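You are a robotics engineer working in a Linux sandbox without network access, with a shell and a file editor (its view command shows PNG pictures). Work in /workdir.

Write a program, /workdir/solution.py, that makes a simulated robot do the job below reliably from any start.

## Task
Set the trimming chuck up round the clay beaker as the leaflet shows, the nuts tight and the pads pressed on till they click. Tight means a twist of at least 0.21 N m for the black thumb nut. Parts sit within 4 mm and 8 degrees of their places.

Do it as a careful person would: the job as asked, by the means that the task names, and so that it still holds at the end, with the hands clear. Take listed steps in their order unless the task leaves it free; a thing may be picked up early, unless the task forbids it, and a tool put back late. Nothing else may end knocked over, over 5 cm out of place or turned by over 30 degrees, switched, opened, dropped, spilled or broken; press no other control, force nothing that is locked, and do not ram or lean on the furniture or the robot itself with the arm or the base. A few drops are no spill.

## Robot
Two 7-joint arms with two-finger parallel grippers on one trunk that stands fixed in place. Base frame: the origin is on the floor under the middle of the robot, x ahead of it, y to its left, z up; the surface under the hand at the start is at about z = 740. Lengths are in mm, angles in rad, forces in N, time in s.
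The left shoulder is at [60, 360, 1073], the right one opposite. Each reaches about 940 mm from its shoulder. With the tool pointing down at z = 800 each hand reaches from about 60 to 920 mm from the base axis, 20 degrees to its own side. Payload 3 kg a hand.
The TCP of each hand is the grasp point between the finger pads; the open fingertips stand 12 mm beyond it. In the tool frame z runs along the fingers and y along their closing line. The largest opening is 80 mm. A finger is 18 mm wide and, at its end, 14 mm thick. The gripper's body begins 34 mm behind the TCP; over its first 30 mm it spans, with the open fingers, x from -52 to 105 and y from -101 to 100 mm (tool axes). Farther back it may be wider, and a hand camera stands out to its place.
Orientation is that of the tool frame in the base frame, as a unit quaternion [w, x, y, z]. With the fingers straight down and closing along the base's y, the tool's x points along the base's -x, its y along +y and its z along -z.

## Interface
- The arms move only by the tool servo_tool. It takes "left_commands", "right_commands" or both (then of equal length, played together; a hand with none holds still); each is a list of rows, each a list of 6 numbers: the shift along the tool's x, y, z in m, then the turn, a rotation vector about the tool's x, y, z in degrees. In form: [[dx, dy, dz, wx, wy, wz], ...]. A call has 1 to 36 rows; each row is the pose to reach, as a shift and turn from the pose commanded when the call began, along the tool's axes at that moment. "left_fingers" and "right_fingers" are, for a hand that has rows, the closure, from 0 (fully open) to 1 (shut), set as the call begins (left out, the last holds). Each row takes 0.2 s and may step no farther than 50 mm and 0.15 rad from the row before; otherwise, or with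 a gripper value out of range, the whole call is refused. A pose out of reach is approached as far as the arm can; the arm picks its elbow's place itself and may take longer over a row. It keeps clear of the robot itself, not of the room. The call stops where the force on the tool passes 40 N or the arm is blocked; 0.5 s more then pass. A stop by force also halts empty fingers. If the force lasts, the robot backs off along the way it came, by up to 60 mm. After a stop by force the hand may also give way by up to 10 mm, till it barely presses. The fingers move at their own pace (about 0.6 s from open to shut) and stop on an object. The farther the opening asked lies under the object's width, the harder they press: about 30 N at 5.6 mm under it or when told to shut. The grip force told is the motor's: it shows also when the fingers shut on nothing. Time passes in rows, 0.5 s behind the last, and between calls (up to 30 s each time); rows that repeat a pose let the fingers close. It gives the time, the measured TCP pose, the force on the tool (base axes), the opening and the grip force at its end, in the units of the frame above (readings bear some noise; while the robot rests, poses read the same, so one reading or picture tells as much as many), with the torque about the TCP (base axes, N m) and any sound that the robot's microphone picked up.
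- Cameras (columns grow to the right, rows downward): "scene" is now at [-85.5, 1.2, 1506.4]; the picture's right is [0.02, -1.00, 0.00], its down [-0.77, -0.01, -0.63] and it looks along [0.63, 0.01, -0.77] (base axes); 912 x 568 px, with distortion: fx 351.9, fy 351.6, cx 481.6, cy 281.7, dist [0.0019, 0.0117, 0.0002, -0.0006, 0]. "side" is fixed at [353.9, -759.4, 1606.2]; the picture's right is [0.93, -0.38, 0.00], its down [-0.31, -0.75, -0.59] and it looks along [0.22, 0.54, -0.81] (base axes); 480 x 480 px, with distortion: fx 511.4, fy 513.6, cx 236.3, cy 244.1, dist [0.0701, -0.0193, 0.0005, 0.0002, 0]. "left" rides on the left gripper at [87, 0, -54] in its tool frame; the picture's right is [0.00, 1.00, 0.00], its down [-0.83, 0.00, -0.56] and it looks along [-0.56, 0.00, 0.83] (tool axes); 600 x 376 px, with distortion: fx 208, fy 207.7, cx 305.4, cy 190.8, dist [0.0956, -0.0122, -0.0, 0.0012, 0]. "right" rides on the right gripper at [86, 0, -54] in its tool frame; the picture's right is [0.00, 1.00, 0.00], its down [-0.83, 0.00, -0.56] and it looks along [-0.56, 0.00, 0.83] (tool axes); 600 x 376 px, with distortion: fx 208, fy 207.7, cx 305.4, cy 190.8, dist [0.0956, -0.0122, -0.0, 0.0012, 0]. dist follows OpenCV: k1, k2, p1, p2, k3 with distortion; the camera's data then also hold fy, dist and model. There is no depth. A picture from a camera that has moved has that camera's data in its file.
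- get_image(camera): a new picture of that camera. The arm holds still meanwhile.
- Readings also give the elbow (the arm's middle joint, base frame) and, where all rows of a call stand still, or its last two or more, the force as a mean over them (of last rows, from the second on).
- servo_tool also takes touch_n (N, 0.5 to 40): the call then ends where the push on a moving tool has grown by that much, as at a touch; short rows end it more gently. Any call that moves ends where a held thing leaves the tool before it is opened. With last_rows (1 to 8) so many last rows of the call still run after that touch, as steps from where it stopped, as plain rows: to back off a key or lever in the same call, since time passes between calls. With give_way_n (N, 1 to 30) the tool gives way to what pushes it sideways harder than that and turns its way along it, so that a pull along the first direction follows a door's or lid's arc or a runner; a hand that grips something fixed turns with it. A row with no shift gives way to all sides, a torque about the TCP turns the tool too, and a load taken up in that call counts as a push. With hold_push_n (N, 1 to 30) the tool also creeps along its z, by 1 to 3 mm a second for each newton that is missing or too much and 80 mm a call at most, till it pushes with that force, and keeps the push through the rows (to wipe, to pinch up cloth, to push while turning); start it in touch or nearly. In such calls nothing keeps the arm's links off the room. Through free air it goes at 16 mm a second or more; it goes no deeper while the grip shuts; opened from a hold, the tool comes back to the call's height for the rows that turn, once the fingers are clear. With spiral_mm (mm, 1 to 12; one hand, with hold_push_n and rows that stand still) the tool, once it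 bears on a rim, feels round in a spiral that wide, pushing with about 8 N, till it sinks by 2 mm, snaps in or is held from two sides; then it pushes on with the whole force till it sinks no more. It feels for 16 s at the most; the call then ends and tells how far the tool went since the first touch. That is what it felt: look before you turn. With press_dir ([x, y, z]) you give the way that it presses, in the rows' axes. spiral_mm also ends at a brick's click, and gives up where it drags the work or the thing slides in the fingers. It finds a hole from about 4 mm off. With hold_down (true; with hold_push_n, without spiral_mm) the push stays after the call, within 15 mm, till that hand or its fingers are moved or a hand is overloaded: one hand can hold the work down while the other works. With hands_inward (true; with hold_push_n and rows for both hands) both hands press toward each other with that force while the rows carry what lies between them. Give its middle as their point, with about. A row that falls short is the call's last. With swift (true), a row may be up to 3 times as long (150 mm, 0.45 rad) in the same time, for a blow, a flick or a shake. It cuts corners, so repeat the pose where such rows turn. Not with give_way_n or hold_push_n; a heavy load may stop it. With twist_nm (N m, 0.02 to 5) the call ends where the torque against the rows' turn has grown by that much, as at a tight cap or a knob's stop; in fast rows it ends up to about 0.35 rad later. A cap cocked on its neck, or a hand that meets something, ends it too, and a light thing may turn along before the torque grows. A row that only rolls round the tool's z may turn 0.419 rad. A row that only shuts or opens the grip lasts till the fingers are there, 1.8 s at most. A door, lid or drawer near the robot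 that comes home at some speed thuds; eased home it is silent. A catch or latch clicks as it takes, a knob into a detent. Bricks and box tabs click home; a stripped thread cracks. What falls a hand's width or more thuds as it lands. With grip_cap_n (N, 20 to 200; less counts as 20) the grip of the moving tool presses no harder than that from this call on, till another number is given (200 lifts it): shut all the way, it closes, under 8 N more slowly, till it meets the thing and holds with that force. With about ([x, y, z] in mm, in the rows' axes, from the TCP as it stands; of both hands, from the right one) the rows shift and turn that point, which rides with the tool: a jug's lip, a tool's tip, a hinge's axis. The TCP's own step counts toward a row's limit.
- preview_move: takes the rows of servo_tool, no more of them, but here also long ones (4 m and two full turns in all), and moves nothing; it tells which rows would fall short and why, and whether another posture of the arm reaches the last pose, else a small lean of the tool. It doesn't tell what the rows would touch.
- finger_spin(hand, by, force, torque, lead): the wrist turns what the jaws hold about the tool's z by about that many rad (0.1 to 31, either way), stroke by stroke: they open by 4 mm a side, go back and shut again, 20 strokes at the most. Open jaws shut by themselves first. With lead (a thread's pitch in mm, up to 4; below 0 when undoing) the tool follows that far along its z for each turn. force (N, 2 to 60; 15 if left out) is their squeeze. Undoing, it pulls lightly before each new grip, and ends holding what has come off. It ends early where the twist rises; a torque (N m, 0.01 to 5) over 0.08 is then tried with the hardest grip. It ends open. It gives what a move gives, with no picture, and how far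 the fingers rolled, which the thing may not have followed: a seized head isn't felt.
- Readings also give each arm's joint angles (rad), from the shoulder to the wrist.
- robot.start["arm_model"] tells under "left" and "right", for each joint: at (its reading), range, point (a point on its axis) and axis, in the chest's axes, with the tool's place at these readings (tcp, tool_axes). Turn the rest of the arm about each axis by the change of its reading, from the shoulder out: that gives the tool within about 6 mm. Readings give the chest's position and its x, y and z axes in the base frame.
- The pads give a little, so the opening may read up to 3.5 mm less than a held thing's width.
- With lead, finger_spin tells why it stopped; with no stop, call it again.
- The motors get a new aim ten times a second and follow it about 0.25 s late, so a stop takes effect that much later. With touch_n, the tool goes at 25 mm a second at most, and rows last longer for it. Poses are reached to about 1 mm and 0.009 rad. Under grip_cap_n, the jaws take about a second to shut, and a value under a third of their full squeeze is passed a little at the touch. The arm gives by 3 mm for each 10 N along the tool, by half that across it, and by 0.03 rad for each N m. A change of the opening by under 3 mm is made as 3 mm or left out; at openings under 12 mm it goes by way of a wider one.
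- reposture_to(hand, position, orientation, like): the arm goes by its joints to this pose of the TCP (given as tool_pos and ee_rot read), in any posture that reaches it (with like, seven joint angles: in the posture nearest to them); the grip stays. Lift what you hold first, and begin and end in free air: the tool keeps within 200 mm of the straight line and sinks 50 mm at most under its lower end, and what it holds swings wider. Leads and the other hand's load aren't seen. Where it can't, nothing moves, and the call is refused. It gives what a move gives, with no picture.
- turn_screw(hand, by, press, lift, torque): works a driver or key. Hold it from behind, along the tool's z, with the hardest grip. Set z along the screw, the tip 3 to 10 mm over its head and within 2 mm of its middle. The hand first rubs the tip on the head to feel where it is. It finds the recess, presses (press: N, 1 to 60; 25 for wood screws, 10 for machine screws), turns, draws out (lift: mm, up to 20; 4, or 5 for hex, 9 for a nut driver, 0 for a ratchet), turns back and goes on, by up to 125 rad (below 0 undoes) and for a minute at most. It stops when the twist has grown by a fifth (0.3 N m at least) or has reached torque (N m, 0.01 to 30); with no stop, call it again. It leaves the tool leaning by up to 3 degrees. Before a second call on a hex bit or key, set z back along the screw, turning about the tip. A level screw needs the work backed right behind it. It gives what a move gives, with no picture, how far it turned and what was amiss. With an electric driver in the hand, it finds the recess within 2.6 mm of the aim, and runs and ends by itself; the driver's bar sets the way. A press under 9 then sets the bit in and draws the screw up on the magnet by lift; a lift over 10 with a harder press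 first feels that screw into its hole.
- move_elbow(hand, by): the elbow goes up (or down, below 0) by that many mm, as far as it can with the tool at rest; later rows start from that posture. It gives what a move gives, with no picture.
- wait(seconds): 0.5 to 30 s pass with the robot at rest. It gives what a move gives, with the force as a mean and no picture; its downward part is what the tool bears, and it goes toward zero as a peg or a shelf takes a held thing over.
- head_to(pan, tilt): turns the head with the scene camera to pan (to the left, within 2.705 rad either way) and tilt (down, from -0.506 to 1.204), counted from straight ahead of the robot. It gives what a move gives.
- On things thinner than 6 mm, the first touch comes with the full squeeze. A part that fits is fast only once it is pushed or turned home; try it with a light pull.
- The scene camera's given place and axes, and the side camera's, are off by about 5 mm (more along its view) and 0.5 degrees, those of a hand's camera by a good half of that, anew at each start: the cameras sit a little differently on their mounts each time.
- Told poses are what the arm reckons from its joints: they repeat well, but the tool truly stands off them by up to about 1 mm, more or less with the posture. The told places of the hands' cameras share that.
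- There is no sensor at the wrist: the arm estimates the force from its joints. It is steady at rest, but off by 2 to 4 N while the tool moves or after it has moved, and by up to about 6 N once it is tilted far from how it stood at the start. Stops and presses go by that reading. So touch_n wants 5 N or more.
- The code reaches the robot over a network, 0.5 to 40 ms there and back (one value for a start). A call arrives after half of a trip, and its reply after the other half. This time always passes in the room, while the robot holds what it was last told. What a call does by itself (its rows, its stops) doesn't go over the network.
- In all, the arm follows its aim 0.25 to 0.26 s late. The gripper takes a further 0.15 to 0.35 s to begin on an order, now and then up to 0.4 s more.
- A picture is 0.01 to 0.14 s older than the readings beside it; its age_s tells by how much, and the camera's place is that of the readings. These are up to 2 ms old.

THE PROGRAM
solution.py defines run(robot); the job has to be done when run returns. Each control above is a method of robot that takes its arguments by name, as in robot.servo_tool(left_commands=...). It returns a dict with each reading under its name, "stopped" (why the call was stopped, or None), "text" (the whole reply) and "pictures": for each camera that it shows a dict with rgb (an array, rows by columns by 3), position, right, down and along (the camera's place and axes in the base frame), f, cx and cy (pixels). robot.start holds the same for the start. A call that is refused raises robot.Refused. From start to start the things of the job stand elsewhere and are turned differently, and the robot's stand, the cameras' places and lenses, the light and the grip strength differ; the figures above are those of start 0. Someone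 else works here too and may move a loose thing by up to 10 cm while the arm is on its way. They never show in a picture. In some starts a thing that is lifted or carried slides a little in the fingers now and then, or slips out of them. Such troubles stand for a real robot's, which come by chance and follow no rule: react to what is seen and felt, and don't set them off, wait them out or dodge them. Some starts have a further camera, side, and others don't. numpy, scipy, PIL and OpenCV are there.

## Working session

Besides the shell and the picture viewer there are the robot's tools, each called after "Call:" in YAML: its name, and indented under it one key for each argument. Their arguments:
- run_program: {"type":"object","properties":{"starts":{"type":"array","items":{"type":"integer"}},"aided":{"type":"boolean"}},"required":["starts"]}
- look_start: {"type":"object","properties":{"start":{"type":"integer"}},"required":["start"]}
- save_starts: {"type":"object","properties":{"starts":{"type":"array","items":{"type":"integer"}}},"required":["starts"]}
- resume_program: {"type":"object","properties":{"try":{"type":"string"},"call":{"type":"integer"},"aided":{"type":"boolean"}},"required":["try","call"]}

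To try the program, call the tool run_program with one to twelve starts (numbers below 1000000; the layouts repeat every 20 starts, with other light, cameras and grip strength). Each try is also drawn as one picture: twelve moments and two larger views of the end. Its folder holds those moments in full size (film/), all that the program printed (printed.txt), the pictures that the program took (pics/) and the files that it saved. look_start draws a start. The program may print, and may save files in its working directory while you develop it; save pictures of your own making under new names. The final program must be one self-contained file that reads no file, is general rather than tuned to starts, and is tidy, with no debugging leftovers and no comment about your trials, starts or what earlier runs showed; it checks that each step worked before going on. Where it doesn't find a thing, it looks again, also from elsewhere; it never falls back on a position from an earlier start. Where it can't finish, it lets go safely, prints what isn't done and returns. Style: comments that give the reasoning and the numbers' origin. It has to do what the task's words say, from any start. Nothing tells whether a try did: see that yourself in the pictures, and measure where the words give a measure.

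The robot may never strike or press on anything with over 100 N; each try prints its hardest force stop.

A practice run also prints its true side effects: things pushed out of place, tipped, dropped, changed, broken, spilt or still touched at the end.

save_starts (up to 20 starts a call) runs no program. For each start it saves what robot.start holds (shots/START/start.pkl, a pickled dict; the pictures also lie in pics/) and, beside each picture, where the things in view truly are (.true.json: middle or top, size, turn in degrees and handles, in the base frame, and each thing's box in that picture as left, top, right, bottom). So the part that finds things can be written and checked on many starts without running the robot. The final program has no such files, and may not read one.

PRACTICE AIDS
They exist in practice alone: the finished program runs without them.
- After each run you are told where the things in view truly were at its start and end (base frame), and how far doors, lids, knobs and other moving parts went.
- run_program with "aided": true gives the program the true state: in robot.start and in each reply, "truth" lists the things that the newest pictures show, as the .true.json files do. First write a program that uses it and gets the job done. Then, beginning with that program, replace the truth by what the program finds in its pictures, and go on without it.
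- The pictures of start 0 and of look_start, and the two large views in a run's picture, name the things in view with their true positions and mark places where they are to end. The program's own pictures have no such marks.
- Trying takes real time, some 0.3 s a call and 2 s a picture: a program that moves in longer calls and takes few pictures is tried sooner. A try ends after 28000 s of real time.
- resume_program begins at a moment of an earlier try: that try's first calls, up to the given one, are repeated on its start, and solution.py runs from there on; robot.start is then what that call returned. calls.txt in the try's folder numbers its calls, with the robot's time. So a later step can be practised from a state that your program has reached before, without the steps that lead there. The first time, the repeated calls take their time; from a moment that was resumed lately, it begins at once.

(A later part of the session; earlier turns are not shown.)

```bash
cd /workdir; ls; wc -l src/*.py
```

```text
ba.py
build.py
col.py
collect.py
crops.py
data
dbg.py
dev.py
exp1.py
exp2.py
exp3.py
fit0.py
flip.py
keep
lib0.py
log.txt
meas.py
mont.py
pics
py
rep.py
runs
shim.py
shots
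shp.py
slip.py
solution.py
src
start0
t_cache.py
t_find.py
t_plan.py
t_plate.py
tmp
vw.py
   269 src/10_geometry.py
   121 src/20_parts.py
   270 src/30_vision.py
   182 src/40_arm.py
   388 src/50_finding.py
   281 src/60_planning.py
   162 src/70_looking.py
   420 src/80_job.py
  2093 total
```

```bash
cd /workdir; cat src/80_job.py
```

```text
# ----------------------------------------------------------------------------
# The job
# ----------------------------------------------------------------------------

class Place:
    """Where a part goes: its pose on a host, and how far over that its foot first meets something."""

    def __init__(self, kind, host, local, depth):
        self.kind, self.host, self.local, self.depth = kind, host, local, depth

    @property
    def frame(self):
        """The part comes straight down to the mouth, even where the host leans a little."""
        mouth = to_world(self.host.frame, self.local[:3, 3] + self.depth * Z)
        return pose(mouth - self.depth * Z, turn(Z, heading(self.host.frame[:3, 0])) @ self.local[:3, :3])

    def holds(self, part):
        """Every place guides its part, so one that is close by, upright and at the right height is in it."""
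        off = (part.frame - self.frame)[:3, 3]
        return abs(off[2]) < 3 and np.linalg.norm(off) < 6 and angle(part.axis, Z) < 8

    def jammed_parts(self):
        """The ways in which the part may hang askew in the mouth."""
        tilts = [turn(turn(Z, yaw) @ Y, tilt) for tilt in (11, 22, 38, 55) for yaw in range(0, 360, 20)]
        return [Body(self.kind.shape, self.frame @ pose(self.depth * Z, tilt) @ pose(-5 * Z), self.kind) for tilt in tilts]


THREAD_PITCH, THREAD_LENGTH = 1.25, 7.0  # a nut drops over the stud's tip, and is then screwed down this far
TIGHT_LAG = np.degrees(0.03 * 0.21) + 0.3  # the wrist gives by 0.03 rad for each N m, and has some play besides
# How far the play in its seat lets a fitted part shift (mm) and turn (degrees), about the base axes.
PLAY = {JAW: ((1, 1, 0.2), (0.2, 0.2, 1.5)), POST: ((1.5, 1.5, 0.3), (2, 2, 0.1)), PAD: ((2, 2, 1), (2, 2, 0.1)),
        BEAKER: ((1.5, 1.5, 0.5), (1, 1, 0.1)), SPINNER: ((1.5, 1.5, 0.7), (1, 1, 0.1))}
SNUG = (0.7, 0.7, 1), (1.5, 1.5, 0.1)


def centred_hold(tool, part):
    """The part's pose in the tool frame once the pads have squared it to themselves and pushed it to the middle."""
    local = inverse(tool) @ part.frame
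    flat = part.kind is JAW or abs(local[1, 2]) > 0.7
    across = local[:3, np.abs(local[1, :3]).argmax()] if flat else unit(Y - local[:3, 2] * local[1, 2])
    local = pose(rotation=swing(across * np.sign(across[1]), Y)) @ local
    return shifted(local, -to_world(local, part.shape.middle) * Y)


class Job(Lookout):

    def set_up_chuck(self):
        """The leaflet's steps 2 to 10. Heights count from the plate: mat 12, jaw 18, washer 4, beaker 82 to its recess."""
        self.get_bearings()
        self.persist(self.set_aside, self.may_topple)
        plate = self.bench.plate
        # The far station leaves the least choice of grips, so it gets the first choice of parts.
        stations = sorted(STATIONS, key=lambda station: -(plate.frame @ station)[0, 0])

        def on_pin(kind, height, depth=None):
            return Place(kind, plate, pose((SEAT + height) * Z), depth or PIN_HEIGHT - SEAT - height)

        def on_studs(kind, height, hole=0.0):
            return [Place(kind, plate, station @ pose((STUD_CIRCLE - hole, 0, SEAT + height)), STUD_HEIGHT - SEAT - height)
                    for station in stations]

        self.fit_part(on_pin(MAT, 0))
        self.fit_part(on_pin(CONE, 12))
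        jaws = [self.fit_part(place) for place in on_studs(JAW, 0, JAW_STUD_HOLE)]
        for place in on_studs(WASHER, 18):
            self.fit_part(place)
        for place in on_studs(NUT, 22 + THREAD_LENGTH):
            self.persist(self.tighten, self.fit_part(place), place)
        holes = [Place(POST, jaw, pose(JAW_POST_HOLE * X), 18) for jaw in jaws]
        posts = [self.fit_part(hole) for hole in holes]
        for post, hole in zip(posts, holes):
            self.fit_pad(post, hole)
        beaker = self.fit_part(on_pin(BEAKER, 12, depth=68))  # the pads' tops are the first that it could meet
        self.fit_part(Place(SPINNER, beaker, pose(82 * Z), 6))

    def persist(self, step, *arguments):
        """Repeats a step till it gives a result. After a mishap the hands are emptied and lost parts are sought."""
        troubled = False
        for _ in range(20):
            try:
                if troubled:
                    self.empty_hands()
                    self.take_stock()
                    troubled = False
                if result := step(*arguments):
                    return result
            except (Mishap, self.robot.Refused) as mishap:
                print(f'Trying again: {mishap}.')
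                troubled = True
        raise Unfinished('a step has not come off in twenty moves')

    def may_topple(self, part):
        """Whether it is the beaker and stands over the board's edge, from where it could roll off the bench."""
        return part.kind is BEAKER and abs(part.axis[2]) > 0.7 and 0.1 < np.mean(self.bench.ground(part.skin) < BOARD_TOP) < 0.9

    def set_aside(self, condition):
        """Moves the loose parts that meet the condition to free spots on the board."""
        for part in list(filter(condition, self.bench.loose)):
            if plan := next(plans_to_shift(self.bench, self.arms, part, UPRIGHT, shunned=[self.bench.plate]), None):
                self.take(plan)
                self.lay_down(plan)
        return True

    def fit_part(self, place):
        return self.persist(self.move_toward, place)

    def fit_pad(self, post, hole):
        """A post's ends look alike, but a pad catches on only one. So without a click, the post is turned over."""
        for _ in range(4):
            place = Place(PAD, post, pose(55 * Z), 15)
            pad = self.fit_part(place)
            for _ in range(2):
                self.persist(self.press_pad, pad)
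            if self.heard_click():
                return
            print('The pad has not clicked, so its post is turned over.')
            self.bench.loosen(pad)
            self.persist(self.set_aside, place.holds)
            self.bench.loosen(post)
            post.frame, post.either_way = reversed_pose(post, X).frame, False
            post = self.fit_part(hole)
        raise Unfinished('a pad does not click')

    def move_toward(self, place):
        """One move with a part: to the place, which gives the fitted part, or one that makes that possible."""
        bench, kind = self.bench, place.kind
        parts = [body for body in bench.loose if body.kind is kind]
        if not parts:
            self.take_stock()
            parts = [body for body in bench.loose if body.kind is kind]
        if not parts:
            raise Unfinished(f'no {kind.name} is to be found')
        for part in filter(place.holds, parts):
            bench.loose.remove(part)
            bench.fitted.append(part)
            return part
        # One that has fallen on the chuck would be in the way of the others.
        parts = [part for part in parts if bench.ground(part.middle) > PLATE_TOP] or parts
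        plans = [plan for part in parts if (plan := plan_either_way(bench, self.arms, part, place.frame))]
        if plans:
            plan = min(plans, key=lambda plan: plan.cost)
            spin = inverse(place.frame) @ plan.frame
            self.take(plan)
            self.put(plan.arm, place, spin)
            return self.confirm(plan.arm, place)
        plan = next(plans_to_prepare(bench, self.arms, parts, place.frame), None)
        if plan is None:
            for part in parts:  # it may have been seen wrongly, so it is sought anew, with less trust in this place
                bench.loose.remove(part)
                bench.failed_picks += [pose(part.middle)] * 3
            raise Mishap(f'the {kind.name} can not be gripped where it seems to lie')
        self.take(plan)
        self.lay_down(plan)
        return None

    def take(self, plan):
        """Picks a part up, after a last look at whether it is still there."""
        arm, part, kind = plan.arm, plan.part, plan.part.kind
        back = unit(Z - plan.pick[:3, 1] * plan.pick[2, 1])  # upward between the pads
        above = (part.skin[:, 2].max() + 24 - plan.pick[2, 3]) * back

        def back_off():
            self.bench.failed_picks.append(plan.pick)
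            arm.grip(plan.opening)
            arm.lift(above[2])
            self.inspect(part)

        try:
            view, others = self.look_from(arm, shifted(plan.pick, above), plan.opening), self.bench.things(part)
        except Mishap:
            back_off()
            raise
        seen = fit(part, [view], springs((1.5, 1.5, 0.3), (0.7, 0.7, 2)), others)
        expected = Body(part.shape, part.frame)
        if Search(self.bench, kind, [view], others, part.middle[2]).score(seen, [view]) < part.least_score:
            self.inspect(part)
            if part not in self.bench.loose or expected.distance(part.skin).max() > 3:
                raise Mishap(f'the {kind.name} is not where it was')
            seen = Body(part.shape, shifted(expected.frame, part.middle - expected.middle))
            self.travel(arm, shifted(plan.pick, above), plan.opening)
        pick, part.frame = seen.frame @ inverse(expected.frame) @ plan.pick, seen.frame
        if kind is POST:
            pick = shifted(pick, -1.5 * Z)  # one that lies is so low that the fingertips had better graze the ground

        arm.trim(shifted(pick, above - 6 * back))
        touched = arm.play(arm.path(arm.tool, pick, 5), touch_n=9)
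        arrived = np.linalg.norm((arm.tool - pick)[:3, 3]) < 3
        if arrived:
            if not touched:
                arm.trim(pick)
            arm.grip(0, grip_cap_n=20 if kind is BEAKER else 200)  # the beaker is of unfired clay
        # The opening reads up to 3.5 mm under the width of what is held, and rubber gives 3 mm more.
        if not arrived or not -2 < width_of(part, pick) - arm.opening < (7.5 if kind is PAD else 4.5):
            back_off()
            raise Mishap(f'the fingers did not get round the {kind.name}')
        self.bench.loose.remove(part)
        arm.load = Body(part.shape, centred_hold(arm.tool, part), kind)
        for either in self.arms:
            either.heard.clear()
        arm.lift(26)

    def measure_hold(self, arm, view, missed):
        """The part may have slid down or swung between the pads, but it can't have moved across them."""
        held, across = arm.held(), view.tool[:3, 1]
        # A post's polished tip hardly shows, so a swing is believed only once it has missed its hole.
        swings = range(-18, 19, 6) if missed or held.kind is not POST else (0,)
        if held.kind is PAD:  # the rubber gives in the grip
            held.shape = Shape(Squashed(*PAD.shape.solids, arm.load.frame[1, :3], min(arm.opening / PAD.width, 1)))
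        down = unit(across * across[2] - Z)
        stiffness = springs((0.8, 0.5, 1.2), (0.5, 2, 0.5), np.column_stack([np.cross(across, down), across, down]))
        best = fit(held, [view], stiffness)
        starts = [Body(held.shape, moved(held.frame, np.r_[slide * down, swung * across], view.tool[:3, 3]), held.kind)
                  for slide in np.arange(0, 13, 2) for swung in swings]
        starts.sort(key=lambda body: -agreement(body, [view], coarse=True, slack=1.5))
        rival = max((fit(body, [view], stiffness, reaches=(2, 1.3, 1)) for body in starts[:6]),
                    key=lambda body: agreement(body, [view]))
        if agreement(rival, [view]) > agreement(best, [view]) + 0.07:
            best = rival
        holds = arm.load.frame, inverse(view.tool) @ best.frame
        if np.linalg.norm((best.frame - held.frame)[:3, 3]) > 1:
            # An edge behind the part may pass for its own, so such a change must show against another background too.
            arm.lift(10)
            arm.play([arm.tool])
            view = arm.look()
            before, after = (agreement(Body(held.shape, view.tool @ hold), [view]) for hold in holds)
            if after < before + 0.05:
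                return
        arm.load.frame = holds[1]

    def put(self, arm, place, spin=np.eye(4)):
        """Brings the held part down to the place and lets it go."""
        def goal(height):
            return shifted(place.frame @ spin @ inverse(arm.load.frame), height * Z)

        over = goal(place.depth + 16)
        try:
            self.travel(arm, over)
            self.lower(arm, place, goal)
        except Slipped:
            if np.linalg.norm((arm.tool - over)[:2, 3]) > 8:  # else it may well have dropped home
                raise
        arm.load = None
        arm.grip(place.kind.width + RELEASE)
        arm.lift(30)

    def lower(self, arm, place, goal):
        """Aims by the hand's camera and feels the part home. `goal` gives the tool's pose for a height over the place."""
        def left():
            return arm.tool[2, 3] - goal(0)[2, 3]

        # The fingertips may land first; from up to 7 mm the part then drops home by itself.
        home = min(7.5, max(place.depth / 2, 3))
        for missed in range(5):
            for _ in range(3):
                arm.play([arm.tool])
                self.measure_hold(arm, self.look_at_chuck(arm, place.host), missed)
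                if np.linalg.norm(strain_of(arm.tool, goal(place.depth + 4), np.zeros(3))) < 2.5:
                    break
                arm.move(goal(place.depth + 4), row_shift=6, touch_n=12)
            arm.trim(goal(place.depth + 3))
            before = np.inf
            while before - 2 > left() > 1:  # a press varies in pace and drifts aside, so it is renewed while it makes way
                before = left()
                arm.press(goal(before), 7, before / 10 + 1.5)
            if left() > home and place.depth:
                arm.press(arm.tool, 8, 7, spiral_mm=3)
            if left() < home:
                return
            arm.lift(max(place.depth + 8 - left(), 5))
        raise Mishap(f'the {place.kind.name} does not go home')

    def confirm(self, arm, place):
        """Looks whether the part that has just left the fingers sits in its place, and gives it if so."""
        kind = place.kind
        arm.play([arm.tool] * 2, min(kind.width + 25, FULL_OPENING))
        view, others = self.look_at_chuck(arm), self.bench.things()
        stiffness = springs(*PLAY.get(kind, SNUG))
        bodies = [fit(Body(kind.shape, shifted(place.frame, height * Z), kind), [view], stiffness, others)
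                  for height in np.arange(0, place.depth + 4, 3.5)]
        scores = [agreement(body, [view], others) - 0.08 * (index > 0) for index, body in enumerate(bodies)]
        part = bodies[np.argmax(scores)]
        if max(scores) < 0.42 or not place.holds(part):  # a part gives 0.45 or more, a vacant place about 0.2
            self.bench.loose.append(bodies[0])
            self.inspect(*bodies, *place.jammed_parts())
            raise Mishap(f'the {kind.name} is not plainly in its place')
        self.bench.fitted.append(part)
        return part

    def lay_down(self, plan):
        kind = plan.part.kind
        self.put(plan.arm, Place(kind, Body(None, np.eye(4)), plan.frame, 0))
        part = self.bench.rested(kind, to_world(plan.frame, kind.shape.middle), plan.frame[:3, :3])
        part.either_way, part.least_score = plan.part.either_way, JUST_LEFT
        self.bench.loose.append(part)
        self.inspect(part)

    def empty_hands(self):
        for arm in self.arms:
            if arm.tool[2, 3] < self.OVER_ALL:
                arm.lift(20)
            if arm.load:
                part = arm.held()
                spots = free_spots(self.bench, part, ())
                rotations = [UPRIGHT] * (part.kind is not POST) + [on_side(part), part.frame[:3, :3]]
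                plan = next((plan for rotation in rotations
                             for plan in plans_to_lay_down(self.bench, arm, part, arm.tool, arm.opening, rotation, spots)), None)
                if plan is None:
                    raise Unfinished(f'there is no room to put the {part.kind.name} down')
                self.lay_down(plan)

    def tighten(self, nut, place):
        """Screws the nut down stroke by stroke, till the wrist's give shows that it is tight."""
        def foot():
            return shifted(place.frame, -THREAD_LENGTH * Z)[:3, 3]

        strokes = plan_strokes(self.bench, self.arms, nut, foot())
        if strokes is None:
            raise Unfinished('no hand can turn the thumb nut')
        arm, pitch, first, last = strokes
        opened = NUT.width + 10

        def grip_at(yaw, sunk=0.0):
            return nut_grip(foot() - sunk * Z, yaw, pitch)

        def yaw_now():
            return first + (heading(arm.tool[:3, 1]) - 90 - first + 260) % 360 - 260

        def take_hold():
            arm.trim(grip_at(first))
            arm.grip(0, grip_cap_n=200)
            if not -4.5 < arm.opening - NUT.width < 2:
                arm.grip(opened)
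                raise Mishap('the fingers missed the thumb nut')

        def let_go():
            turns.append(first - yaw_now())
            arm.grip(opened)
            arm.play([grip_at(yaw) for yaw in np.linspace(yaw_now(), first, int(abs(turns[-1]) / 8) + 2)[1:]])

        def spin():
            """One quick stroke. Gives whether the twist seemed to rise; that reading is too rough to be relied on."""
            take_hold()
            # Half a millimetre of push helps the thread to catch.
            rows = [grip_at(yaw, 0.5 + THREAD_PITCH * (first - yaw) / 360) for yaw in np.arange(first - 8, last - 1, -8)]
            stopped = arm.play(rows, twist_nm=0.3)
            let_go()
            return stopped

        def nudge():
            """Turns on by three degrees, and gives by how much the wrist stayed behind."""
            before = yaw_now()
            arm.play([pose(arm.tool[:3, 3], turn(Z, -3) @ arm.tool[:3, :3])] * 2)
            return 3 - (before - yaw_now())

        def resists():
            """Turns slowly till the wrist falls behind, if it does. Part of that is play, so a firm twist follows."""
            take_hold()
            lag = 0
            while lag < TIGHT_LAG and yaw_now() > max(last + 12, first - 60):
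                lag = max(lag + nudge(), 0)
            for _ in range(4 if lag >= TIGHT_LAG else 0):
                nudge()
            let_go()
            return lag >= TIGHT_LAG

        self.travel(arm, grip_at(first, -30), opened)
        arm.play([arm.tool])
        self.look_at_chuck(arm)
        arm.move(grip_at(first), row_shift=5, touch_n=9)
        turns, whole = [], 360 * THREAD_LENGTH / THREAD_PITCH
        while not ((spin() or sum(turns) > 1.1 * whole) and resists() and resists()):
            if sum(turns) > 2 * whole or len(turns) > 100:
                arm.lift(30)
                raise Mishap('the thumb nut does not get tight')
        arm.lift(30)
        arm.play([arm.tool] * 2, 60)
        view, others = self.look_at_chuck(arm), self.bench.things(nut)
        bodies = [fit(Body(NUT.shape, pose(foot() + height * Z), NUT), [view], springs(*SNUG), others) for height in (0, 3, 6)]
        nut.frame = max(bodies, key=lambda body: agreement(body, [view], others)).frame
        if nut.frame[2, 3] > foot()[2] + 2.5:
            raise Mishap('the thumb nut is stiff before it is down')
        return True

    def heard_click(self):
        """Whether anything has clicked since a part was last picked up."""
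        return any('snap' in sound or 'click' in sound for arm in self.arms for sound in arm.heard)

    def press_pad(self, pad):
        """Presses the pad down with shut fingertips, harder and harder till it clicks. That may take 25 N."""
        if not self.heard_click():
            arm, tool = plan_push(self.bench, self.arms, pad.top)
            self.travel(arm, shifted(tool, 20 * Z), 0)
            arm.move(shifted(tool, 4 * Z), row_shift=6)
            arm.trim(shifted(tool, 2 * Z))
            for force in (14, 20, 25, 30, 30):
                if not self.heard_click():
                    arm.press(arm.tool, force, 3)
            arm.lift(25)
        return True

    def finish(self):
        self.empty_hands()
        for arm in self.arms:
            self.park(arm)


def run(robot):
    job = Job(robot)
    try:
        job.set_up_chuck()
        print('The chuck is set up.')
    except (Unfinished, Mishap, robot.Refused) as reason:
        fitted = collections.Counter(body.kind.name for body in job.bench.fitted) if job.bench else {}
        print(f'Not finished: {reason}. Fitted so far: {dict(fitted)}.')
    try:
        job.finish()
    except (Unfinished, Mishap, robot.Refused) as reason:
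        print(f'The hands could not be cleared: {reason}.')
```

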